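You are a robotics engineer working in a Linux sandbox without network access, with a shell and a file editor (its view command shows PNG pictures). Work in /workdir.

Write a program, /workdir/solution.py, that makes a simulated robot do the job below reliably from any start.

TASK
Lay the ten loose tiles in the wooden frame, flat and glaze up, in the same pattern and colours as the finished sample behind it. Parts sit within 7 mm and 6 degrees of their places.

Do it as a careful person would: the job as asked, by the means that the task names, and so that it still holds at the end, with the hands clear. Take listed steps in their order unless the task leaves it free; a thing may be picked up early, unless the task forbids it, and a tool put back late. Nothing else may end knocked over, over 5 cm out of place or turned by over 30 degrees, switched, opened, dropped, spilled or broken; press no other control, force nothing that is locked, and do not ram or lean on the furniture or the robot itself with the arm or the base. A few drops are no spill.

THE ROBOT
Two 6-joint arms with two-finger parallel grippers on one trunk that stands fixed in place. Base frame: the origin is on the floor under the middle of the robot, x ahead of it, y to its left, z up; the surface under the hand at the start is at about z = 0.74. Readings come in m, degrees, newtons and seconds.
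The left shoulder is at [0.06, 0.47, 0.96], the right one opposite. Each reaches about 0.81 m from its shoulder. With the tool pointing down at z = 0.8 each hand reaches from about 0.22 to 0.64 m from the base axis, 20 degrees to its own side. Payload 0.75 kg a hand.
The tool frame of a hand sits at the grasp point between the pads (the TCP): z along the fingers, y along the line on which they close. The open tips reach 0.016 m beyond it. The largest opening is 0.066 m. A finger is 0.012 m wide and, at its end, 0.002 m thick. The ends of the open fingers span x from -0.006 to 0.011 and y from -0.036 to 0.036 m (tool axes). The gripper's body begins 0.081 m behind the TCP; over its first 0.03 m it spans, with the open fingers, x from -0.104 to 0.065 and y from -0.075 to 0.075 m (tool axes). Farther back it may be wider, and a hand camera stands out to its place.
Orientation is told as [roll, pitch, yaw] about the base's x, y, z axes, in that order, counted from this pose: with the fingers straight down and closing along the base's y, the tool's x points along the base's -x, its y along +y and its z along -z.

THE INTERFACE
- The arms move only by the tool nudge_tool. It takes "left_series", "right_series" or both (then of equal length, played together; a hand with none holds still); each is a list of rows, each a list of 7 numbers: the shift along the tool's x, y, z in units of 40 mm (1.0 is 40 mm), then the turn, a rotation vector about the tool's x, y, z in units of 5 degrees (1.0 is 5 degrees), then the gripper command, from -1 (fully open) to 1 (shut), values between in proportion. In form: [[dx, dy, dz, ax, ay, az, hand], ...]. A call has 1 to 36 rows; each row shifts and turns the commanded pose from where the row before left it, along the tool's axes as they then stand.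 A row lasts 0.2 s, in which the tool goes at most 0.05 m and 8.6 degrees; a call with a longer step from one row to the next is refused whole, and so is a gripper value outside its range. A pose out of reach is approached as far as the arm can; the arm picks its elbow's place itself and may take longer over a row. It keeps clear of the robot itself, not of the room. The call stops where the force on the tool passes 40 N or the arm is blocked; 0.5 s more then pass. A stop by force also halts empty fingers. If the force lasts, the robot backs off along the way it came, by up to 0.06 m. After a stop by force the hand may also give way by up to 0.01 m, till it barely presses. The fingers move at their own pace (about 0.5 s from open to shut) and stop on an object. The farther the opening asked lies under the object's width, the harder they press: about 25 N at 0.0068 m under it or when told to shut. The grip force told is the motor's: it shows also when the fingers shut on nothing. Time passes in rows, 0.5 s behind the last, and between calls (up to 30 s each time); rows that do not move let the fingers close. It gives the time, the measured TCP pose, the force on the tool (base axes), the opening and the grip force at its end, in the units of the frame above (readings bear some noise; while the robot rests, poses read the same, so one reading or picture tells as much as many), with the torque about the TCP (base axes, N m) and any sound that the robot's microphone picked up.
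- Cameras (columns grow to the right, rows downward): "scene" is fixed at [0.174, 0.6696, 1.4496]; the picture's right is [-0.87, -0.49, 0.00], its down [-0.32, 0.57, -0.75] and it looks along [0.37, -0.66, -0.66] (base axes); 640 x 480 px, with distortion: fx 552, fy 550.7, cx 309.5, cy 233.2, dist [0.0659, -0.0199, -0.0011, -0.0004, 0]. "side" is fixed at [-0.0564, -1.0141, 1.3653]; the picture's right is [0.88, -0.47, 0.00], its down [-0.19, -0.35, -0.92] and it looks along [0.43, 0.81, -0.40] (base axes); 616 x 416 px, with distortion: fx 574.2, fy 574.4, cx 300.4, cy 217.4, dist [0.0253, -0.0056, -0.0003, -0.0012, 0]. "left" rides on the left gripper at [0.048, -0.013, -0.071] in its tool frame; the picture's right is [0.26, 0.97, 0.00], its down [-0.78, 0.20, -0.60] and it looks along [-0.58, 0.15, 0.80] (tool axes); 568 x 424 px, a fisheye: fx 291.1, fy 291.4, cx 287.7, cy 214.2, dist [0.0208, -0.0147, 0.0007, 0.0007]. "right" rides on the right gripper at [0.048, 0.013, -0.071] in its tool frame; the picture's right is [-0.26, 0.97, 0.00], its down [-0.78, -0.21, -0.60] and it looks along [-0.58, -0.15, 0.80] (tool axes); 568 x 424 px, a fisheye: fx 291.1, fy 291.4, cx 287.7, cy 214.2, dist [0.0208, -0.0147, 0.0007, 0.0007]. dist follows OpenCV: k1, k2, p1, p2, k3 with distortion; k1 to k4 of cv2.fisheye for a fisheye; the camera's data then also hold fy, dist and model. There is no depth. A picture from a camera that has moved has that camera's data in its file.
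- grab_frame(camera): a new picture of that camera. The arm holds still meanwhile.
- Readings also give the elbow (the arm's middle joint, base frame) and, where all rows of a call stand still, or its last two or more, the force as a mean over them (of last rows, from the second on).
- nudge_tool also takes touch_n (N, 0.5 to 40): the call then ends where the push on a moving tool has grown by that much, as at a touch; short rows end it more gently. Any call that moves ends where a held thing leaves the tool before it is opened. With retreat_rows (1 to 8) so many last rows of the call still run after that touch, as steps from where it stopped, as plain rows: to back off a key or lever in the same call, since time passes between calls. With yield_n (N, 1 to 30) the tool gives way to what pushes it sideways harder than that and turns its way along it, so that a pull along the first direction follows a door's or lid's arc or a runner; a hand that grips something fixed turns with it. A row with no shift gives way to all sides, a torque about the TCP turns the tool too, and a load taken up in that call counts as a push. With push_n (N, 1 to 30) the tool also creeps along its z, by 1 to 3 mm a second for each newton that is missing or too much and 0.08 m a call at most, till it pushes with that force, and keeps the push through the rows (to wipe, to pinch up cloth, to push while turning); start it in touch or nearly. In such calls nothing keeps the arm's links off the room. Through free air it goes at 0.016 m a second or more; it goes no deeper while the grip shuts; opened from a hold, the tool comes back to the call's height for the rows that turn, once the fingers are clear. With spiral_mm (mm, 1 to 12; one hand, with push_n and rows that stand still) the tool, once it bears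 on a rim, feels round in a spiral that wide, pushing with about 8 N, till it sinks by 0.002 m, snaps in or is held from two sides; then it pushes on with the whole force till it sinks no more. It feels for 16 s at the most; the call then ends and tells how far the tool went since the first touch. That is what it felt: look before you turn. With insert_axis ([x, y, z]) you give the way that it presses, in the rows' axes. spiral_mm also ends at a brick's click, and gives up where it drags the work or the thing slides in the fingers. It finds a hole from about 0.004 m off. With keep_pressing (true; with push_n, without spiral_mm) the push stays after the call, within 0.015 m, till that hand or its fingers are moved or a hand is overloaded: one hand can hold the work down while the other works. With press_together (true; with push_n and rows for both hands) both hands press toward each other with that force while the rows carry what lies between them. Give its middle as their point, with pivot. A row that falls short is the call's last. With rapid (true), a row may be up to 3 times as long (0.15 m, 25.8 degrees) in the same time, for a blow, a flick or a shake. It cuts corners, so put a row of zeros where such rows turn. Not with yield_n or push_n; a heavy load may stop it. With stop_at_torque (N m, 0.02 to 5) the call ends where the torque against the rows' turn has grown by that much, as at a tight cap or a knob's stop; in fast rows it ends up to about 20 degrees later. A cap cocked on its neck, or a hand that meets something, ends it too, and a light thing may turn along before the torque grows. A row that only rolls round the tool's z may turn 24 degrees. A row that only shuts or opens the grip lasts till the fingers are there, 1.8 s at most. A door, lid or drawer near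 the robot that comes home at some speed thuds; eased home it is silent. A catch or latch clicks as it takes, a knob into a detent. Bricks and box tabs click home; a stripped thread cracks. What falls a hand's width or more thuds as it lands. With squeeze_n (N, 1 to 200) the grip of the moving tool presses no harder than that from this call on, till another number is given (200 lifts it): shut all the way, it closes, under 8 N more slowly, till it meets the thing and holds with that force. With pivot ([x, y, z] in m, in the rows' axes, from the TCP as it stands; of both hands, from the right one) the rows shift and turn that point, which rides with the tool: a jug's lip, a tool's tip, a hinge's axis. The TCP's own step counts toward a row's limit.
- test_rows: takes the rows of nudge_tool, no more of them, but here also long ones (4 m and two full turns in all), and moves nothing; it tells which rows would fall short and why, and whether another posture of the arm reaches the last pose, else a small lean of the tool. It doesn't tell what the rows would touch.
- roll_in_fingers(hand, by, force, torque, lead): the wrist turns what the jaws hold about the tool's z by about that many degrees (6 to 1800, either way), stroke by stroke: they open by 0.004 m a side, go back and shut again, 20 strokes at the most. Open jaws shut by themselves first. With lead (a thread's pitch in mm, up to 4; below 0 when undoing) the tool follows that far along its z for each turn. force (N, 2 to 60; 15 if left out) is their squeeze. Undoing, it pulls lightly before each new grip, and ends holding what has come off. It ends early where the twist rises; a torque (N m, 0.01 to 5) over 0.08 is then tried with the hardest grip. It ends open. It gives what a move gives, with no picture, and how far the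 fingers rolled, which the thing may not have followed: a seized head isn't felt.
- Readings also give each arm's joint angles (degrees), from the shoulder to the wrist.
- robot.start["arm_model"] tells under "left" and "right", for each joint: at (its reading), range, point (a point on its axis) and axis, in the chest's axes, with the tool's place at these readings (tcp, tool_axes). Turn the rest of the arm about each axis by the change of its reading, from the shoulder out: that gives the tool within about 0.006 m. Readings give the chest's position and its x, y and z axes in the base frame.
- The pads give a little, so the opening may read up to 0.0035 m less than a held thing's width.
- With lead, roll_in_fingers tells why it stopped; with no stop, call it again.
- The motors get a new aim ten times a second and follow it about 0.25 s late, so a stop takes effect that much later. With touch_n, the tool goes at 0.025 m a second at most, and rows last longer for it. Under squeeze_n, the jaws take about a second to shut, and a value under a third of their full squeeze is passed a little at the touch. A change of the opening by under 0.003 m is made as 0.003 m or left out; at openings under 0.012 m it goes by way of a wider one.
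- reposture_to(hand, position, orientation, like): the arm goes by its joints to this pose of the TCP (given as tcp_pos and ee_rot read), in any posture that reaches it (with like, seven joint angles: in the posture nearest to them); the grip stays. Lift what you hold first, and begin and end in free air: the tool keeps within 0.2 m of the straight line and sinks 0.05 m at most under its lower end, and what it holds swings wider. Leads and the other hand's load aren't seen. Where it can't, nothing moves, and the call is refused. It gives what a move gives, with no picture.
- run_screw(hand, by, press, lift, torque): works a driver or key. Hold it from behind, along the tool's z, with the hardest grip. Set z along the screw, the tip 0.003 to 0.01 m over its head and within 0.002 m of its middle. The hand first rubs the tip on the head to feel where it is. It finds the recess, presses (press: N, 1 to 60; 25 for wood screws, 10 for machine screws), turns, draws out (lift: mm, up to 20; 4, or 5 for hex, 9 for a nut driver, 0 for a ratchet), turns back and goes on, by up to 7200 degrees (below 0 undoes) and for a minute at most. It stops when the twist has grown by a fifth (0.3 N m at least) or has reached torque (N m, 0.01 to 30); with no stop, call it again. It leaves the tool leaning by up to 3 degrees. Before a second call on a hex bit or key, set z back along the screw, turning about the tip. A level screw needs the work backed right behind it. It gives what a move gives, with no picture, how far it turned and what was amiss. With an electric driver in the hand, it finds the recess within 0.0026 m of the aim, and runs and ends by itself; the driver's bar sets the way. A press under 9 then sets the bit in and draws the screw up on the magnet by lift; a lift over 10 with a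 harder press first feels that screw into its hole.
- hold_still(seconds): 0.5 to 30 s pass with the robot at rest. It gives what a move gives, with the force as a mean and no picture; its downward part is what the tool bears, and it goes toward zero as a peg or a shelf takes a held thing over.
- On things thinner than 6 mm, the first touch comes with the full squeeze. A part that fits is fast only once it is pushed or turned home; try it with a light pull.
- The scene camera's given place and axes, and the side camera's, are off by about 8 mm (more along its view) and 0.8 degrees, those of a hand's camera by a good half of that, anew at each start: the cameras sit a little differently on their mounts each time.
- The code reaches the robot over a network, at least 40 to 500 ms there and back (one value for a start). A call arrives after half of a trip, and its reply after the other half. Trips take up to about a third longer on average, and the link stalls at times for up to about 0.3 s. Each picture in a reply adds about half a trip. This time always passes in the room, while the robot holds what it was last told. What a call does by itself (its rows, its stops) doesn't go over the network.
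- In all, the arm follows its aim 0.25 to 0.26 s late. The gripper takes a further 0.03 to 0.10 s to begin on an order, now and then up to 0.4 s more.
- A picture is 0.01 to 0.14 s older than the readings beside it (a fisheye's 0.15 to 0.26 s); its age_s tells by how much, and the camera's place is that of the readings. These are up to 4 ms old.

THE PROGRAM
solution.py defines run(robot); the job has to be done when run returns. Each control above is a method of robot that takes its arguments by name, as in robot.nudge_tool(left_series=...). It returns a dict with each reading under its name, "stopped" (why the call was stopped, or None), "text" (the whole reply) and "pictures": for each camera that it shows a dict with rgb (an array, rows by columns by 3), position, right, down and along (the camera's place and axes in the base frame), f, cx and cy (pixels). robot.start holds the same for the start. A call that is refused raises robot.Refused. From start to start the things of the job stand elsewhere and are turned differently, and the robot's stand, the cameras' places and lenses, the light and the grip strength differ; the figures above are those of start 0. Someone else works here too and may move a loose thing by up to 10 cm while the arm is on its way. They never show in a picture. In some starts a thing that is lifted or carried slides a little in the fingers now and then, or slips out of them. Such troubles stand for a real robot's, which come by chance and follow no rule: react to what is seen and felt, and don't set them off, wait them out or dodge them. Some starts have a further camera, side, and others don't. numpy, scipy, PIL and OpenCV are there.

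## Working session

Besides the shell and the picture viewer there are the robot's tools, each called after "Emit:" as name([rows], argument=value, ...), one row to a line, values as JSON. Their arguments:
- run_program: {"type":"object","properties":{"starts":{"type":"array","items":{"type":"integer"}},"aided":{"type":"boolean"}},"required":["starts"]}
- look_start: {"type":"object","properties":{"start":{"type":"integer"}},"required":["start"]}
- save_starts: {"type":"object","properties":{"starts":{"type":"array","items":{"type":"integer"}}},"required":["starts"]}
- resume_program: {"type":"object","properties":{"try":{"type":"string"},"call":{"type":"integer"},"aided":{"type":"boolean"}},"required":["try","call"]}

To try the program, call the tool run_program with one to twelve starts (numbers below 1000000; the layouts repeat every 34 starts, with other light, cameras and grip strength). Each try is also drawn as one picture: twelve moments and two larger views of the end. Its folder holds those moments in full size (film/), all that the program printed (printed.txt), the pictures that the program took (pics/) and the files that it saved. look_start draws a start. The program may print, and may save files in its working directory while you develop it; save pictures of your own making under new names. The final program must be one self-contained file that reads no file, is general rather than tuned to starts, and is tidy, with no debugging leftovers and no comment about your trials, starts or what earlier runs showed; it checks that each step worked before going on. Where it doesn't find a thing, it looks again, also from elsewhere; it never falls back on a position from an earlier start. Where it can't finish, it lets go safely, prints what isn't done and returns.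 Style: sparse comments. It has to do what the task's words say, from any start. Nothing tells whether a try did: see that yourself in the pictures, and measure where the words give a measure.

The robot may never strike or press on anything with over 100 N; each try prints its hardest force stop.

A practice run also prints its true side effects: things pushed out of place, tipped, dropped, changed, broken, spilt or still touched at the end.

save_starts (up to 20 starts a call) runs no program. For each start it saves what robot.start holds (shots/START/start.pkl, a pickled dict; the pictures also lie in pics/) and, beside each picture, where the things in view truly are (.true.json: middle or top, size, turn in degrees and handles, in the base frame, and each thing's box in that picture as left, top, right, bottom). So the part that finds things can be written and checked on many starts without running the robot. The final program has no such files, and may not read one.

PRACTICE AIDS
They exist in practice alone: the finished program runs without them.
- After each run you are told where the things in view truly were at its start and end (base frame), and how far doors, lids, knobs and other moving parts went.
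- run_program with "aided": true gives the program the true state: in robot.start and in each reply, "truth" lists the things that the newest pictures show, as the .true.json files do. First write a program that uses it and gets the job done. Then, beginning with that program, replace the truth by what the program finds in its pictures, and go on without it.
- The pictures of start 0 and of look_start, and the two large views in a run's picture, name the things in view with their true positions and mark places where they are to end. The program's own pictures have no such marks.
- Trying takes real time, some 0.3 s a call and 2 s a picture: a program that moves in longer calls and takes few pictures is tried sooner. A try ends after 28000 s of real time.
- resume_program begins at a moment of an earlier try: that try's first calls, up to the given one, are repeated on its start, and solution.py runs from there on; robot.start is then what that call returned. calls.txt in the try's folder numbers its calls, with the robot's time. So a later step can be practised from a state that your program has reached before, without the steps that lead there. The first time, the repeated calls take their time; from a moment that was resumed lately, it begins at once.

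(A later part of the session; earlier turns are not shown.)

```bash
cd /workdir/dev && cat p2_vision.py p5_world.py
```

```text
TONE = np.array([[0.2, 0.2, 0.2], [0.8, -0.8, 0.0], [0.4, 0.4, -0.8]], np.float32).T


def tone(rgb):
    """Log brightness, red-green and yellow-blue: steps in these ignore gain and colour cast."""
    return np.log(np.asarray(rgb, np.float32) + 14) @ TONE


def sample(image, px, fill=0):
    px = px.astype(np.float32)
    return cv2.remap(image, px[..., 0], px[..., 1], cv2.INTER_LINEAR, borderValue=fill)


class View:
    def __init__(self, pic):
        self.rgb = np.asarray(pic["rgb"], np.float32)
        self.size = np.array(self.rgb.shape[1::-1])
        self.f = np.array([pic["f"], pic.get("fy", pic["f"])], float)
        self.c = np.array([pic["cx"], pic["cy"]], float)
        self.k = np.r_[np.asarray(pic.get("dist", []), float), np.zeros(5)][:5]
        self.fisheye = pic.get("model") == "fisheye"
        self.p = np.array(pic["position"], float)
        self.R = Rotation.from_matrix(np.array([pic["right"], pic["down"], pic["along"]]).T).as_matrix()
        soft = cv2.GaussianBlur(self.rgb, (0, 0), 1)
        top = soft.max(2)
        level = np.percentile(top, 75)
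        robot = ((top < 0.3 * level) & (top - soft.min(2) < 0.09 * level)).astype(np.uint8)
        robot = cv2.morphologyEx(robot, cv2.MORPH_OPEN, np.ones((7, 7), np.uint8))
        self.hidden = cv2.dilate(robot, np.ones((5, 5), np.uint8)).astype(np.float32)

    def pixels(self, points):
        x, y, z = np.moveaxis((points - self.p) @ self.R, -1, 0)
        k = self.k
        if self.fisheye:
            r = np.hypot(x, y) + 1e-12
            a = np.arctan2(r, z)
            s = np.minimum(a * a, 2.2)
            g = a * (1 + s * (k[0] + s * (k[1] + s * (k[2] + s * k[3])))) / r
            return np.stack([x * g, y * g], -1) * self.f + self.c
        z = np.maximum(z, 1e-3)
        x, y = x / z, y / z
        s = np.minimum(x * x + y * y, 1.5)
        g = 1 + s * (k[0] + s * (k[1] + s * k[4]))
        return np.stack([x * g + 2 * k[2] * x * y + k[3] * (s + 2 * x * x),
                         y * g + 2 * k[3] * x * y + k[2] * (s + 2 * y * y)], -1) * self.f + self.c

    def rays(self, px):
        K = np.array([[self.f[0], 0, self.c[0]], [0, self.f[1], self.c[1]], [0, 0, 1]])
        px = np.asarray(px, float).reshape(-1, 1, 2)
        flat = cv2.fisheye.undistortPoints(px, K, self.k[:4]) if self.fisheye else cv2.undistortPoints(px, K, self.k)
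        d = np.c_[flat.reshape(-1, 2), np.ones(len(px))]
        return d / np.linalg.norm(d, axis=1)[:, None] @ self.R.T

    def shows(self, points):
        px = self.pixels(points)
        inside = (px > 3).all(1) & (px < self.size - 4).all(1)
        return inside & (sample(self.hidden, px[None], 1)[0] == 0)


def cast(origin, rays, bodies):
    """Distance, body index, paint and glazing of the face that each ray hits first."""
    reach, who = np.full(len(rays), np.inf), np.full(len(rays), -1)
    paints, glazed = np.tile(np.array(PAINT["wood"][0], float), (len(rays), 1)), np.zeros(len(rays), bool)
    for i, body in enumerate(bodies):
        d = body.R.T @ rays.T
        d[np.abs(d) < 1e-9] = 1e-9
        for middle, half, paint in body.parts:
            centre, spread = (middle - (origin - body.p) @ body.R)[:, None] / d, half[:, None] / np.abs(d)
            near = centre - spread
            t = near.max(0)
            hit = (t < (centre + spread).min(0)) & (t > 0) & (t < reach)
            top = near[2, hit] == t[hit]
            reach[hit], who[hit], glazed[hit] = t[hit], i, top & (paint in COLOURS)
            paints[hit] = np.where(top[:, None], *PAINT[paint])
    return reach, who, paints, glazed


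def outline(body, view, pitch):
    """Points and directions along the edges of a body that face the camera, evenly spaced in the picture."""
    eye = (view.p - body.p) @ body.R
    middles, axes, lengths = [], [], []
    for middle, half, _ in body.parts:
        for axis, signs in itertools.product(range(3), CORNERS[:4, 1:]):
            out = np.insert(signs, axis, 0)
            if ((eye - middle - out * half) * out > 0).any():
                middles.append(middle + out * half)
                axes.append(axis)
                lengths.append(half[axis] - 0.002)
    if not middles:
        return np.zeros((0, 3)), np.zeros((0, 3))
    middles, ways = body.p + np.array(middles) @ body.R.T, body.R.T[axes]
    u = np.linspace(-1, 1, 17) * np.array(lengths)[:, None]
    px = view.pixels(middles[:, None] + u[..., None] * ways[:, None])
    runs = np.cumsum(np.minimum(np.linalg.norm(np.diff(px, axis=1, prepend=px[:, :1]), axis=2), 100), axis=1)
    counts = (runs[:, -1] / pitch + 0.6).astype(int)
    u = np.concatenate([np.interp((np.arange(n) + 0.5) / max(n, 1) * run[-1], run, v) for n, run, v in zip(counts, runs, u)])
    ways = np.repeat(ways, counts, axis=0)
    return np.repeat(middles, counts, axis=0) + u[:, None] * ways, ways


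class Edges:
    """Visible model edges of the chosen bodies, each point with its best matches across the edge."""

    def __init__(self, view, bodies, chosen, reach):
        self.count, self.bodies = 0, bodies
        parts = [outline(body, view, (7 if view.fisheye else 3.5) * (1.5 if reach > 30 else 1)) for body in chosen]
        owner = np.repeat([bodies.index(body) for body in chosen], [len(part[0]) for part in parts])
        if len(owner) < 4:
            return
        points, ways = np.concatenate(parts, axis=1)
        keep = view.shows(points)
        if keep.sum() < 4:
            return
        points, ways, owner = points[keep], ways[keep], owner[keep]
        px, distance = view.pixels(points), np.linalg.norm(points - view.p, axis=1)
        along = view.pixels(points + ways * 1e-4) - px
        along /= np.linalg.norm(along, axis=1)[:, None] + 1e-12
        normal = along[:, ::-1] * [1, -1]
        rays = np.vstack([view.rays(px - normal * 1.2), view.rays(px + normal * 1.2), (points - view.p) / distance[:, None]])
        depth, who, paints, glazed = (a.reshape(3, len(px), -1) for a in cast(view.p, rays, bodies))
        glared = np.where(glazed, 0.25 * paints + 0.75 * 235, paints)
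        steps = np.array([tone(p[1]) - tone(p[0]) for p in (paints, glared)])
        keep = (depth[2, :, 0] > distance - 0.0015) & (who[:2, :, 0] == owner).any(0) & (np.linalg.norm(steps[0], axis=1) > 0.1)
        if keep.sum() < 4:
            return
        self.points, self.ways, self.owner, self.px, self.normal = (a[keep] for a in (points, ways, owner, px, normal))
        self.count = len(self.points)
        self.match(view, along[keep], steps[:, keep], reach)
        self.slope = np.stack([((view.pixels(self.points + d * 1e-5) - self.px) * self.normal).sum(1) * 1e5
                               for d in np.eye(3)], 1)

    def match(self, view, along, steps, reach):
        u = np.arange(-reach - 3, reach + 3.1, 0.5)
        line = self.px[:, None] + u[None, :, None] * self.normal[:, None]
        profile = sum(sample(view.rgb, line + a * along[:, None]) for a in (-1.5, 0, 1.5)) / 3
        tones = tone(profile)
        sharp = np.linalg.norm(profile[:, 7:-5] - profile[:, 5:-7] + profile[:, 8:-4] - profile[:, 4:-8], axis=2)
        seen = (tones[:, 8:-4] + tones[:, 10:-2] - tones[:, 4:-8] - tones[:, 2:-10]) / 2
        strength = np.linalg.norm(seen, axis=2) + 1e-6
        score = 0.4 * np.clip(strength / 0.1 - 0.2, 0, 1)
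        for step, trust in zip(steps, (1, 0.7)):
            size = np.linalg.norm(step, axis=1)[:, None] + 1e-6
            agree = (seen * step[:, None]).sum(2) / (strength * size)
            score = np.maximum(score, trust * np.clip((agree - 0.35) / 0.5, 0, 1)
                               * np.clip(strength / (0.5 * np.maximum(size, 0.2)) - 0.15, 0, 1))
        peak = np.zeros_like(sharp, bool)
        peak[:, 1:-1] = (sharp[:, 1:-1] >= sharp[:, :-2]) & (sharp[:, 1:-1] > sharp[:, 2:])
        score = score * peak * np.clip(sharp / 25, 0, 1) * (sample(view.hidden, line, 1)[:, 6:-6] == 0)
        rows = np.arange(self.count)[:, None]
        best = np.argsort(-score, axis=1)[:, :4]
        i = np.clip(best, 1, sharp.shape[1] - 2)
        a, b, c = sharp[rows, i - 1], sharp[rows, i], sharp[rows, i + 1]
        self.offset = u[6:-6][i] + 0.5 * np.clip(0.5 * (a - c) / np.minimum(a - 2 * b + c, -1e-6), -1, 1)
        self.score = score[rows, best]

    def settle(self, J, centre, guesses, widths, weight=0.3):
        """Anneal from each guess toward the matches under a unit prior about centre; keep the best."""
        for width in widths:
            pull = self.nearness(guesses @ J.T, width)
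            total = pull.sum(2)
            target = (pull * self.offset).sum(2) / (total + 1e-9)
            total = total / (total + 0.25) * weight / max(width * width / 2, 0.6)
            info = (J.T * total[:, None]) @ J + np.eye(len(centre))
            guesses = np.linalg.solve(info, ((total * target) @ J + centre)[..., None])[..., 0]
        fits = self.nearness(guesses @ J.T, widths[-1]).max(2)
        best = (fits.sum(1) * weight - 0.25 * ((guesses - centre) ** 2).sum(1)).argmax()
        self.fit, self.info = fits[best], info[best]
        return guesses[best]

    def rate(self, body):
        """Note how many points a body shows and how well they fit, along whichever of its level axes does worse."""
        mine = self.owner == self.bodies.index(body)
        groups = [self.fit[mine & (np.abs(self.ways @ axis) > 0.9)] for axis in body.R.T[:2]]
        body.shown = min(map(len, groups))
        body.fit = min(group.mean() for group in groups) if body.shown else 0.0
        return self.fit[mine].mean() if mine.any() else 0.0

    def nearness(self, shifts, width):
        return self.score * np.exp(-0.5 * np.minimum(((self.offset - shifts[:, :, None]) / width) ** 2, 60))


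def align(view, bodies, chosen, free, levels):
    """Shift and turn the view and the bodies named in free onto the picture's edges.

    free maps each to a 6 x k root of its pose covariance; levels are (reach in px, guesses).
    A body moves with its carrier. Returns the last edges, or None if none show.
    """
    rng = np.random.default_rng(0)
    ends = np.cumsum([0] + [root.shape[1] for root in free.values()])
    spans = {thing: slice(a, b) for thing, a, b in zip(free, ends, ends[1:])}
    moved, edges = np.zeros(ends[-1]), None
    for reach, tries in levels:
        found = Edges(view, bodies, chosen, reach)
        if not found.count:
            break
        edges, columns = found, []
        for thing, root in free.items():
            rides = np.array([thing in (body, body.carrier) for body in bodies])[edges.owner] - float(thing is view)
            columns.append(np.c_[edges.slope, np.cross(edges.points - thing.p, edges.slope)] @ root * rides[:, None])
        J = np.hstack(columns)
        guesses = rng.normal(size=(tries, len(moved)))
        guesses[0] = 0
        guesses *= min(1.3, 0.45 * reach / (np.sqrt(((guesses @ J.T) ** 2).mean()) + 1e-9))
        step = edges.settle(J, -moved, guesses, np.geomspace(max(reach / 4, 1.3), max(reach / 25, 1.1), 9))
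        moved += step
        for thing, root in free.items():
            twist = root @ step[spans[thing]]
            Q, pivot = turn(twist[3:]), thing.p
            for part in [thing] + [body for body in bodies if body.carrier is thing]:
                part.p, part.R = pivot + Q @ (part.p - pivot) + twist[:3], Q @ part.R
    if edges:
        spread = np.linalg.inv(edges.info)
        edges.moved = {thing: moved[span] for thing, span in spans.items()}
        edges.narrow = {thing: np.linalg.cholesky(spread[span, span]) for thing, span in spans.items()}
    return edges
class World:
    """What the pictures have shown of the frame, the tiles and the sample."""

    def __init__(self, frame):
        self.frame, self.tiles, self.readings = frame, [], []
        self.board = Body([frame.p[0] + 0.01, frame.p[1], BOARD_Z - BOARD_HALF[2]], frame.yaw, [(np.zeros(3), BOARD_HALF, "wood")])
        table = (UP * TABLE_Z, np.eye(3), 2 * LEVEL)
        easel = (np.r_[frame.p[:2] + [0.25, 0], SAMPLE_Z], turn([0, -SAMPLE_SLOPE, 0]), np.array([0.18, 0.2, 0.003]))
        self.furniture = [table, easel] + self.board.boxes()

    @property
    def bodies(self):
        return [self.frame] + [tile for tile in self.tiles if tile.found]

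    def boxes(self, without=None):
        return self.furniture + [box for body in self.bodies if body is not without for box in body.boxes()]

    def walls(self, without, level):
        """The boxes that stand above that level."""
        return [box for box in self.boxes(without) if box[0][2] + box[2][2] > level + 0.003]

    def level(self, p):
        """Height of what a tile with this middle would lie on."""
        framed = (np.abs(self.frame.local(p)[..., :2]) < FRAME_IN).all(-1)
        return np.where(framed, FLOOR_Z, np.where(self.on_board(p, 0), BOARD_Z, TABLE_Z))

    def on_board(self, p, margin):
        return (np.abs(self.board.local(p)[..., :2]) < BOARD_HALF[:2] + margin).all(-1)

    def lay(self, tile):
        level = self.level(tile.p)
        tile.p, tile.R, tile.flat = tile.p * LEVEL + UP * (level + THICK / 2), about_z(tile.yaw), True
        tile.carrier = self.frame if level == FLOOR_Z else None

    def refit(self, view, tile, shift=0.007, spin=6 * DEG):
        """Seek a tile near its place, lying flat or else propped on something; keep a pose only if it fits."""
        bodies = self.bodies if tile in self.bodies else self.bodies + [tile]
        before, rating = (tile.p, tile.R, tile.flat), (tile.fit, tile.shown)
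        reach = int(np.clip(2.2 * shift * view.f[0] / np.linalg.norm(tile.p - view.p), 6, 60))
        best = 0.0, before, rating
        for flat in (True, False):
            tile.p, tile.R, tile.flat = before
            if flat or tile.flat:
                self.lay(tile)
            if not flat and tile.flat:
                tile.p, tile.flat = tile.p + UP * 0.004, False
            root = flat_root(shift, spin) if flat else np.diag([shift, shift, 0.004, 8 * DEG, 8 * DEG, spin])
            edges = align(view, bodies, [tile], {tile: root}, ((reach, 50 if flat else 150), (max(reach // 4, 4), 10), (3, 1)))
            if edges:
                score = edges.rate(tile)
                if flat:
                    score -= 40 * max(-clearance(tile.place(tile.rim), self.walls(tile, tile.p[2] - THICK / 2)) - 0.003, 0)
                else:
                    score -= 0.08 + 40 * max(abs(self.support(tile)) - 0.003, 0) + 0.1 * (not self.raised(tile))
                if score > max(best[0], 0.42) and tile.shown >= 3 and tile.fit > 0.3:
                    best = score, (tile.p, tile.R, flat), (tile.fit, tile.shown)
            if best[0] > 0.85:
                break
        (tile.p, tile.R, tile.flat), (tile.fit, tile.shown) = best[1:]
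        if tile.flat or not self.raised(tile):
            self.lay(tile)
        return best[0]

    def raised(self, tile):
        """Whether a corner of a tile is high enough to rest on a rail or on another tile."""
        return tile.place(tile.corners)[:, 2].max() > self.level(tile.p) + THICK + 0.0048

    def support(self, tile):
        """How far a tile's underside hovers over the things beneath it."""
        return clearance(tile.place(tile.rim * 0.97 - UP * THICK / 2), self.boxes(tile))

    def observe(self, view, root, loose, held=None):
        """Fit the view and all bodies together, those in loose less bound to their places; None if that fails."""
        bodies = self.bodies
        before = [(body.p, body.R) for body in bodies]
        free = {view: root}
        for body in bodies:
            slack = 0.0025 if body in loose else 0.0006
            spin = slack / (0.2 if body is self.frame else 0.07)
            free[body] = held[1] if held and body is held[0] else flat_root(slack, spin) if body.flat else full_root(slack, spin)
        edges = align(view, bodies, bodies, free, ((12, 1), (5, 1), (3, 1)) if view.fisheye else ((4, 1), (3, 1)))
        for body in bodies:
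            body.fit, body.shown = 0.0, 0
            if edges:
                edges.rate(body)
        if edges and edges.fit.mean() > 0.35:
            for tile in bodies[1:]:
                if not (tile.flat or tile.carrier is view or self.raised(tile)):
                    self.lay(tile)
            return edges
        for body, pose in zip(bodies, before):
            body.p, body.R = pose
        return None

    def review(self, view):
        """Seek those bodies anew that should show well and do not; one that is missed twice is lost."""
        for body in self.bodies:
            way = view.p - body.p
            plain = body.shown >= 6 and way[2] > 0.35 * np.linalg.norm(way) and body.carrier is not view
            if plain and body.fit < 0.25 and not (self.refind_frame(view) if body is self.frame else self.refit(view, body)):
                body.missed += 1
                body.found = body.missed < 2
            elif plain:
                body.missed = 0

    def refind_frame(self, view):
        """Seek the frame round its last place; the tiles in it are taken to have gone with it."""
        seen, frame = frame_in(view, self.frame.p, 0.14), self.frame
        if seen is None or seen.fit < 0.5:
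            return False
        Q = seen.R @ frame.R.T
        for tile in self.tiles:
            if tile.carrier is frame:
                tile.p, tile.R = seen.p + Q @ (tile.p - frame.p), Q @ tile.R
        frame.p, frame.R, frame.found, frame.missed = seen.p, seen.R, True, 0
        return True

    def study(self, view):
        """Note the colours of the tiles and of the sample."""
        wood = wood_tone(view, self.bodies, self.frame)
        if wood is not None:
            for tile in self.bodies[1:]:
                if tile.fit > 0.45:
                    tile.paint(tile_hues(view, self.bodies, tile, wood)[0])
            reading = read_sample(view, self.frame, wood)
            self.readings += [reading] if reading else []

    def discover(self, view, heights, stock):
        """Match the unknown tiles that show with their tops at these heights to lost ones, or add them up to this stock."""
        wood = wood_tone(view, self.bodies, self.frame)
        if wood is None:
            return
        options = []
        for height in heights:
            for score, p, yaw, cells in tile_spots(view, self.board.p, BOARD_HALF[1] + 0.06, height):
                tile = Tile(p - UP * THICK / 2, yaw, "white", cells)
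                if not self.on_board(p, 0.02) or self.taken(view, tile):
                    continue
                hues, top = tile_hues(view, self.bodies + [tile], tile, wood)
                tile.paint(hues)
                if top is None or np.linalg.norm(top[1:] - wood[1:]) < 0.1 and top[0] < wood[0] + 0.15:
                    continue
                tile.flat = abs(self.level(p) + THICK - height) < 0.002
                fit = self.refit(view, tile, 0.004, 4 * DEG)
                if fit > 0.52 and (tile.colour != "white" or top[0] > wood[0] - 0.15):
                    options.append((fit + score + tile.flat, tile))
        for _, tile in sorted(options, key=lambda option: -option[0]):
            if not self.taken(view, tile):
                self.adopt(tile, stock)

    def taken(self, view, tile):
        """Whether a known tile already fills this one's place, or accounts for it in the picture."""
        inner = tile.place(tile.rim * 0.6 + UP * 0.002)
        rays = inner - view.p
        who = cast(view.p, rays / np.linalg.norm(rays, axis=1)[:, None], self.bodies)[1]
        return any((np.abs(other.local(inner)) < other.half + UP * 0.002).all(1).any() or other.fit > 0.4 and (who == i).mean() > 0.7
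                   for i, other in enumerate(self.bodies) if i)

    def adopt(self, seen, stock):
        lost = [tile for tile in self.tiles if not tile.found and tile.cells == seen.cells and seen.colour in (tile.colour, "white")]
        if lost:
            tile = min(lost, key=lambda tile: np.linalg.norm(tile.p - seen.p) + (tile.colour != seen.colour))
            tile.p, tile.R, tile.flat, tile.carrier, tile.found, tile.missed = seen.p, seen.R, seen.flat, seen.carrier, True, 0
        elif len(self.bodies) <= stock:
            self.tiles.append(seen)

    def pattern(self):
        """The slots for the tiles found and in how many cells they differ from the sample; None while anything is missing."""
        tiles = self.bodies[1:]
        if not self.readings or len(tiles) != TILES or sum(tile.cells for tile in tiles) != CELLS ** 2:
            return None
        hues = np.max([hues for hues, _ in self.readings], axis=0)
        slots = best_pattern(hues, np.mean([seams for _, seams in self.readings], axis=0), tiles)
        if slots is None:
            return None
        shown = np.array(COLOURS)[hues.argmax(1)].reshape(CELLS, CELLS)
        return slots, sum(shown[tuple(spot)] != slot.colour for slot in slots for spot in slot.spots)

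    def misfit(self, slot):
        """How far a slot's tile lies from its place, and by what angle."""
        tile = slot.tile
        return (np.linalg.norm(self.frame.local(tile.p) - slot.middle),
                abs(wrap(tile.yaw - self.frame.yaw - slot.yaw, tile.period)))

    def seated(self, slot, shift, spin):
        off, turned = self.misfit(slot)
        return slot.tile.found and slot.tile.flat and off < shift and turned < spin
```

```bash
cd /workdir/dev && cat p6_plan.py
```

```text
Grasp = collections.namedtuple("Grasp", "cost arm tile point axes opening")
Push = collections.namedtuple("Push", "cost arm tile contact normal way end axes standoff")
Landing = collections.namedtuple("Landing", "cost place R lined")

ROOM = 0.0019
PACK = 0.0024
ABREAST = 0.04
STEEPEST = 47 * DEG
SLACK = 0.003


@functools.cache
def shoves(cells):
    """Straight pushes with one point, in a tile's axes: contacts, normals, ways, and the tile's pose after each mm."""
    half = Tile(np.zeros(3), 0, "white", cells).half
    rays = []
    for k, slant in itertools.product(range(4), np.arange(-20, 21, 10) * DEG):
        normal, along = heading(k * np.pi / 2), heading((k + 1) * np.pi / 2)
        n = int((np.abs(along) @ half - 0.008) / 0.003)
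        rays += [(along * 0.003 * i - normal * half, normal, heading(k * np.pi / 2 + slant)) for i in range(-n, n + 1)]
    contacts, normals, ways = map(np.array, zip(*rays))
    gyration = 0.5 * half @ half
    shift, spin, poses = np.zeros_like(ways), np.zeros(len(ways)), []
    for _ in range(23):
        lever, normal = (np.einsum("nij,nj->ni", about_z(spin), v) for v in (contacts, normals))
        inertia = gyration + (lever ** 2).sum(1)
        step = (gyration * ways + lever * (lever * ways).sum(1)[:, None]) / inertia[:, None]
        shift, spin = shift + 0.001 * step, spin + 0.001 * np.cross(lever, ways)[:, 2] / inertia
        poses.append(np.c_[shift, spin, (step * normal).sum(1) > np.cos(30 * DEG) * np.linalg.norm(step, axis=1)])
    poses = np.stack(poses, 1)
    return contacts, normals, ways, poses[..., :3], poses[..., 3], np.logical_and.accumulate(poses[..., 4] > 0, axis=1)


def nose(R, depth, normal):
    """Where the shut fingers meet a tile's side, level from TIP, with TIP that deep under the tile's top."""
    points = hand_points(0) @ R.T
    low = points[points[:, 2] < max(depth - 0.0005, 0.001)]
    return low[low @ normal > (low @ normal).max() - 0.0007].mean(0) * LEVEL


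def far_grip(tile):
    """How far behind its middle a tile may be gripped."""
    return 0.034 if tile.cells == 2 else 0.011


def push_cost(short):
    return np.minimum(short / 0.003, 1 + short / 0.02)


class Planner:
    """Chooses grasps, places to let go and pushes, within the arms' reach and clear of other things."""

    def __init__(self, world, arms, slots):
        self.world, self.arms, self.slots, self.arm = world, arms, slots, None
        self.rng = np.random.default_rng(0)
        self.assign()

    def shortfall(self, arm, slot):
        """How far short of its slot this arm would have to let a tile go."""
        frame, shorts = self.world.frame, np.arange(0, 0.3, 0.002)
        best = shorts[-1]
        for azimuth in frame.yaw + slot.yaw + np.arange(0, 6, slot.cells * np.pi / 2):
            tips = frame.place(slot.middle - np.outer(shorts, [1, 0, 0])) - heading(azimuth) * far_grip(slot)
            best = shorts[arm.spare(tips, leaning(azimuth, STEEPEST)) > SLACK].min(initial=best)
        return best

    def assign(self):
        """Give each slot a tile, and order the slots so that the arm nearest the hardest one packs away from itself."""
        tiles, frame = self.world.tiles, self.world.frame
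        nearest = [np.argmin([np.linalg.norm(arm.shoulder - tile.p) for arm in self.arms]) for tile in tiles]
        short = np.array([[self.shortfall(arm, slot) for arm in self.arms] for slot in self.slots])
        other = np.array([[100 * (slot.cells != tile.cells) + 10 * (slot.colour != tile.colour)
                           + 0.05 * np.linalg.norm(frame.place(slot.middle) - tile.p) ** 2 for tile in tiles] for slot in self.slots])
        for i, j in zip(*linear_sum_assignment(short[:, nearest] + other)):
            self.slots[i].tile = tiles[j]
        waiting, self.slots = [self.slots[i] for i in np.argsort(-short.min(1), kind="stable")], []
        self.packing = np.array([[1, 0, 0], [0, -1 if waiting[0].middle[1] > 0 else 1, 0]])
        while waiting:
            self.slots.append(next(slot for slot in waiting
                                   if not any(slot.borders(other, way) for other in waiting for way in self.packing)))
            waiting.remove(self.slots[-1])

    def rooms(self, slot, place):
        """Places round this one for a slot's tile, and how far it stays from each nearby wall there."""
        frame, steps = self.world.frame, np.arange(-0.008, 0.0081, 0.0005)
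        places = place + np.c_[grid(steps, steps), np.zeros(len(steps) ** 2)] @ frame.R.T
        rims = places[:, None] + slot.tile.rim @ about_z(frame.yaw + slot.yaw).T - UP * 0.003
        walls = self.world.walls(slot.tile, FLOOR_Z)
        return places, gaps(rims, [box for box, gap in zip(walls, gaps(rims[len(rims) // 2], walls)) if gap.min() < 0.014]).min(-1)

    def berth(self, slot):
        """The place to lower a slot's tile into that best keeps off its neighbours, and the room left there."""
        middle = self.world.frame.place(slot.middle)
        places, room = self.rooms(slot, middle)
        best = (np.exp(-room / 0.00055).sum(0) + 1200 * ((places - middle) ** 2).sum(1)).argmin()
        return places[best], room[:, best].min(initial=0.01)

    def home(self, slot):
        """A slot's middle, packed toward the tiles laid before so as to leave room for those to come."""
        ways = [way for way in self.packing if any(slot.borders(other, -way) for other in self.slots)]
        return self.world.frame.place(slot.middle + sum(way * min(self.play(slot, way) - 0.0004, PACK) for way in ways))

    def snug(self, arm, slot, landing, hold):
        """The landing after sliding the lowered tile toward its home, as far as room and reach allow."""
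        frame, home = self.world.frame, self.home(slot)
        if not landing.lined or np.linalg.norm(home - landing.place) > ABREAST:
            return landing
        places, room = self.rooms(slot, landing.place)
        short = np.abs((places - home) @ frame.R).sum(1) + 0.3 * np.linalg.norm(places - landing.place, axis=1)
        short += 3 * np.maximum(0.0004 - room, 0).sum(0) + (arm.spare(places - landing.R @ hold[0] + UP * 0.005, landing.R) < 0.001)
        return landing._replace(place=places[short.argmin()])

    def lack(self, arm, tile, places, yaws):
        """How much reach and finger room this arm lacks to grasp a tile that lies flat at these poses."""
        boxes, best = self.world.walls(tile, BOARD_Z), np.full(len(places), np.inf)
        for way in np.arange(0, 6, tile.period):
            spins = about_z(yaws + way)
            tips, R = places - spins[:, :, 0] * far_grip(tile), spins @ leaning(0, STEEPEST)
            lack = np.maximum(SLACK + 0.005 - arm.spare(tips, R), 0)
            near = lack < 0.02
            room = clearance(tips[near, None] + hand_points(0.061, 0.005) @ R[near].transpose(0, 2, 1), boxes)
            lack[near] += 3 * np.maximum(0.004 - room, 0)
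            best = np.minimum(best, lack + 0.03 * ~near)
        return best

    def spots(self, slot):
        """Where a slot's tile may be let go, with the cost of finishing from there: in its slot, short of it, or for the other arm."""
        world, frame, tile = self.world, self.world.frame, slot.tile
        (berth, room), shorts = self.berth(slot), np.arange(0, 0.16, 0.002)
        line, yaw = berth - np.outer(shorts, frame.R[:, 0]), frame.yaw + slot.yaw
        free = clearance(line[:, None] + tile.rim @ about_z(yaw).T, world.walls(tile, FLOOR_Z)) > min(room, 0.0015) - 0.0012
        free = np.logical_and.accumulate(free | (shorts == 0))
        places, yaws, costs, lined = line[free], np.full(free.sum(), yaw), push_cost(shorts[free]), free.sum()
        aside = grid(np.arange(-0.09, 0.07, 0.02), np.arange(-0.33, 0.34, 0.02))
        aside = frame.place(np.c_[aside, np.zeros(len(aside))])
        aside[:, 2] = world.level(aside) + THICK / 2
        for yaw, level in itertools.product(frame.yaw + np.arange(0, tile.period, np.pi / 2), (BOARD_Z, FLOOR_Z)):
            rims = aside[:, None] + tile.rim @ about_z(yaw).T
            free = (world.level(rims) == level).all(1) & (clearance(rims, world.walls(tile, level)) > 0.004)
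            free &= gaps(rims - UP * 0.02, world.walls(tile, level)[1:]).min(axis=(0, 2)) > 0.012
            places, yaws, costs = np.r_[places, aside[free]], np.r_[yaws, [yaw] * free.sum()], np.r_[costs, [12] * free.sum()]
        for arm in self.arms:
            onward = 2.6 + push_cost(self.shortfall(arm, slot)) + np.linalg.norm(places - berth, axis=1)
            better = np.flatnonzero(onward < costs)
            if len(better):
                better = better[self.lack(arm, tile, places[better], yaws[better]) == 0]
                costs[better] = onward[better]
        return places, yaws, costs, lined

    def landing(self, arm, tile, hold, spots, now, slack):
        """The best of the spots that the arm reaches with the tile held so, turning little from the tool axes now."""
        places, yaws, costs, lined = spots
        options = []
        for way in np.arange(0, 6, tile.period):
            R = about_z(yaws + way) @ hold[1].T
            spare = arm.spare(places - R @ hold[0] + UP * 0.005, R)
            swing = np.arccos(np.clip(((R * now).sum((1, 2)) - 1) / 2, -1, 1))
            cost = costs + 0.1 * swing + 0.5 * np.clip(1 - spare / 0.025, 0, 1) + np.where(spare < slack, np.inf, 0)
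            options.append(Landing(cost.min(), places[cost.argmin()], R[cost.argmin()], cost.argmin() < lined))
        return min(options, key=lambda option: option.cost)

    def grasps(self, tile, margin):
        boxes = self.world.boxes(tile)
        backs = np.array([0, 0.4, 0.7, 1] if tile.cells == 2 else [0, 0.5, 1]) * far_grip(tile)
        backs = backs if tile.flat else np.r_[backs, -backs[1:], 1.3 * backs[-1]]
        for arm, way, lean, back in itertools.product(self.arms, np.arange(0, 6, tile.period), np.linspace(23 * DEG, STEEPEST, 5), backs):
            point, axes = UP * max(0.003 - margin, 0) * 0.7 - heading(way) * back, leaning(way, lean)
            tip, R = tile.place(point), tile.R @ axes
            spare = arm.spare(tip, R)
            if spare < SLACK:
                continue
            rooms = clearance(tip + np.array([hand_points(o) for o in (WIDTH, 0.057, 0.061, OPEN)]) @ R.T, boxes)
            room, opening = max((min(room, rooms[0], (o - WIDTH) / 2, 0.004), o) for room, o in zip(rooms[1:], (0.057, 0.061, OPEN)))
            if room >= margin:
                cost = (0.2 * ((lean - 32 * DEG) / (15 * DEG)) ** 2 + 0.3 * (back / far_grip(tile)) ** 2 + 300 * (0.004 - room)
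                        + 0.3 * max(1 - spare / 0.025, 0) + 10 * (OPEN - opening))
                yield Grasp(cost, arm, tile, point, axes, opening)

    def transfer(self, slot, margin):
        """The grasp from which the tile gets into its slot most easily."""
        tile, spots, options = slot.tile, self.spots(slot), []
        for grasp in self.grasps(tile, margin):
            hold = -grasp.point @ grasp.axes, grasp.axes.T
            landing = self.landing(grasp.arm, tile, hold, spots, tile.R @ grasp.axes, SLACK)
            options.append((grasp._replace(cost=grasp.cost + landing.cost + self.jitter(slot)), landing, hold))
        for grasp, landing, hold in sorted(options, key=lambda option: option[0].cost):
            if (grasp.cost < np.inf and grasp.arm.postures(tile.place(grasp.point), tile.R @ grasp.axes)
                    and grasp.arm.postures(landing.place - landing.R @ hold[0] + UP * 0.005, landing.R)):
                return grasp
        return None

    def jitter(self, slot):
        """Varies the choice once a slot has taken many tries."""
        return 0.1 * max(slot.tries - 4, 0) * self.rng.random()

    def stance(self, tile, contact, normal, way, length, margin):
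        """The best way for shut fingers to make this push, given in the tile's axes, or None."""
        boxes, options = self.world.boxes(tile), []
        depth = 0.0026 + 0.7 * margin
        touch = tile.place(contact + UP * THICK / 2) - UP * depth
        normal, direction = heading(bearing(tile.R @ normal)), heading(bearing(tile.R @ way))
        for arm, swing, lean in itertools.product(self.arms, np.arange(-75, 76, 25) * DEG, np.array([5, 15, 26, 37, 47, 54]) * DEG):
            R = leaning(bearing(touch - arm.shoulder) + swing, lean)
            if arm.spare(touch + direction * length, R) < SLACK - 0.012:
                continue
            shallow, ahead, deep = (nose(R, depth + d, normal) for d in (-0.0015, 0, 0.0015))
            track = touch - ahead + np.outer([-0.007, -0.004, -0.002, length / 2, length], direction)
            spare = arm.spare(track, R).min()
            if spare < SLACK:
                continue
            rooms = clearance(track[:, None] + hand_points(0) @ R.T, boxes)
            room, standoff = max((min(rooms[i:].min(), standoff, 0.004), standoff) for i, standoff in enumerate((0.007, 0.004, 0.002)))
            if room >= margin:
                cost = (80 * np.linalg.norm(deep - shallow) + 300 * (0.004 - room) + 0.4 * max(1 - spare / 0.04, 0) + 0.4 * (lean > STEEPEST)
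                        + (0.2 * np.linalg.norm(turn_of(R @ arm.pose()[1].T)) if arm is self.arm else 0.5 + 0.1 * abs(swing)))
                end = self.world.frame.local(touch + direction * length)
                options.append(Push(cost, arm, tile, tile.local(touch), normal @ tile.R, direction @ tile.R, end, R, standoff))
        return next((push for push in sorted(options, key=lambda push: push.cost) if push.arm.postures(touch, push.axes)), None)

    def shove(self, tile, error, margin):
        """The push that most lessens error(places, yaws) without running the tile into anything."""
        contacts, normals, ways, shifts, spins, sticks = shoves(tile.cells)
        now = error(tile.p[None], np.array([tile.yaw]))[0]
        steps = np.array([1, 2, 3, 4, 5, 7, 9, 11, 13, 16, 19, 22])
        places, yaws = tile.place(shifts[:, steps]), tile.yaw + spins[:, steps]
        walls, outline = self.world.walls(tile, tile.p[2] - THICK / 2), tile.rim[::5]
        walls = [box for box, gap in zip(walls, gaps(tile.place(tile.rim), walls)) if gap.min() < 0.04]
        room = clearance(places.reshape(-1, 1, 3) + outline @ about_z(yaws.ravel()).transpose(0, 2, 1), walls).reshape(yaws.shape)
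        squeeze = np.maximum.accumulate(np.maximum(min(clearance(tile.place(outline), walls), 0) - room, 0), axis=1)
        cost = error(places.reshape(-1, 3), yaws.ravel()).reshape(yaws.shape) + 2 * squeeze + 0.00002 * steps
        cost = np.where(sticks[:, steps], cost, np.inf) + 0.01 * (1 - (ways * normals).sum(1))[:, None]
        refused = []
        for i, j in zip(*np.unravel_index(np.argsort(cost, axis=None), cost.shape)):
            if cost[i, j] > now - min(0.25 * now, 0.004) or len(refused) > 30:
                return None
            length = 0.001 * (steps[j] + 1)
            if not any(np.linalg.norm(contacts[i] - contact) < 0.007 and length > 0.6 * other for contact, other in refused):
                push = self.stance(tile, contacts[i], normals[i], ways[i], length, margin)
                if push:
                    return push
                refused.append((contacts[i], length))
        return None

    def play(self, slot, way):
        """How far a slot's tile can go that way before its row is packed against the rail."""
        beyond = [self.play(other, way) + PITCH - WIDTH for other in self.slots if slot.borders(other, way)]
        return min(beyond, default=FRAME_IN - (CELLS * PITCH - PITCH + WIDTH) / 2)

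    def widen(self, slot, berth, margin):
        """A push that moves a laid neighbour out of a slot that is too tight."""
        frame, options = self.world.frame, []
        middle = frame.local(berth)
        for axis in (0, 1):
            faces, found = [FRAME_IN - sign * middle[axis] for sign in (1, -1)], []
            for sign, other in itertools.product((1, -1), self.slots):
                way = sign * np.eye(3)[axis]
                if other.done and slot.borders(other, way):
                    rim = frame.local(other.tile.place(other.tile.rim))
                    face = ((rim - middle) @ way)[np.abs(rim - middle)[:, 1 - axis] < slot.half[1 - axis] + 0.002].min(initial=1)
                    gain = (other.middle - middle) @ way - other.half[axis] + min(self.play(other, way), 0.004) - face
                    faces.append(face)
                    found.append((gain, other.tile, way))
            lack = ROOM + slot.half[axis] - min(faces)
            options += [(min(gain, 2 * lack + 0.002), tile, way) for gain, tile, way in found if lack > 0]
        for gain, tile, way in sorted(options, key=lambda option: -option[0]):
            if gain < 0.0012:
                break
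            normal = np.round(way @ frame.R.T @ tile.R)
            across = np.cross(UP, normal)
            within = np.abs(np.cross(UP, way)) @ slot.half
            for edge in (0.011, 0.018, 0.025):
                aside = np.clip(0, *(tile.local(berth) @ across + np.array([edge - within, within - edge])))
                push = self.stance(tile, across * aside - normal * tile.half, normal, normal, gain + 0.0005, margin)
                if push:
                    return push
        return None

    def downhill(self, tile, goal, extra, margin):
        """A push on the raised side of a propped tile, on to the goal and that much farther."""
        normals = [heading(k * np.pi / 2) for k in range(4)]
        normals.sort(key=lambda normal: tile.R[2] @ (normal * tile.half) - 0.5 * np.clip(tile.local(goal) @ normal, -0.01, 0.01))
        for normal in normals[:2]:
            length = np.clip((goal - tile.p) @ heading(bearing(tile.R @ normal)), 0, 0.02) + extra
            push = self.stance(tile, -normal * tile.half, normal, normal, length, margin)
            if push:
                return push
        return None

    def next_move(self, slot, margin):
        """The grasp or push that brings a slot's tile nearer to its place, or None."""
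        frame, tile = self.world.frame, slot.tile
        (berth, room), (off, turned) = self.berth(slot), self.world.misfit(slot)
        goal = self.home(slot) if off < ABREAST else berth

        def error(places, yaws):
            spin = np.abs(wrap(yaws - frame.yaw - slot.yaw, tile.period))
            return np.abs((places - goal) @ frame.R[:, :2]).sum(1) + 0.8 * spin * np.linalg.norm(tile.half)

        def lack(places, yaws):
            return np.min([self.lack(arm, tile, places, yaws) for arm in self.arms], axis=0)

        if room < ROOM and off > 0.02 and slot.widened < 5 and (push := self.widen(slot, berth, margin)):
            slot.widened += 1
            return push
        if not tile.flat and off < 0.018 and turned < 15 * DEG and slot.tries % 5:
            if push := self.downhill(tile, berth, 0.003 + turned * tile.half[0], margin):
                return push
        grasp = self.transfer(slot, margin)
        if tile.flat and tile.carrier is frame:
            cost = push_cost(error(tile.p[None], np.array([tile.yaw]))[0])
            if (grasp is None or cost < 2 + grasp.cost - self.jitter(slot)) and (push := self.shove(tile, error, margin)):
                return push
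        if grasp or self.world.seated(slot, *LOOSE):
            return grasp
        return self.shove(tile, lack, margin) if tile.flat else self.downhill(tile, tile.p, 0.015, margin)
```

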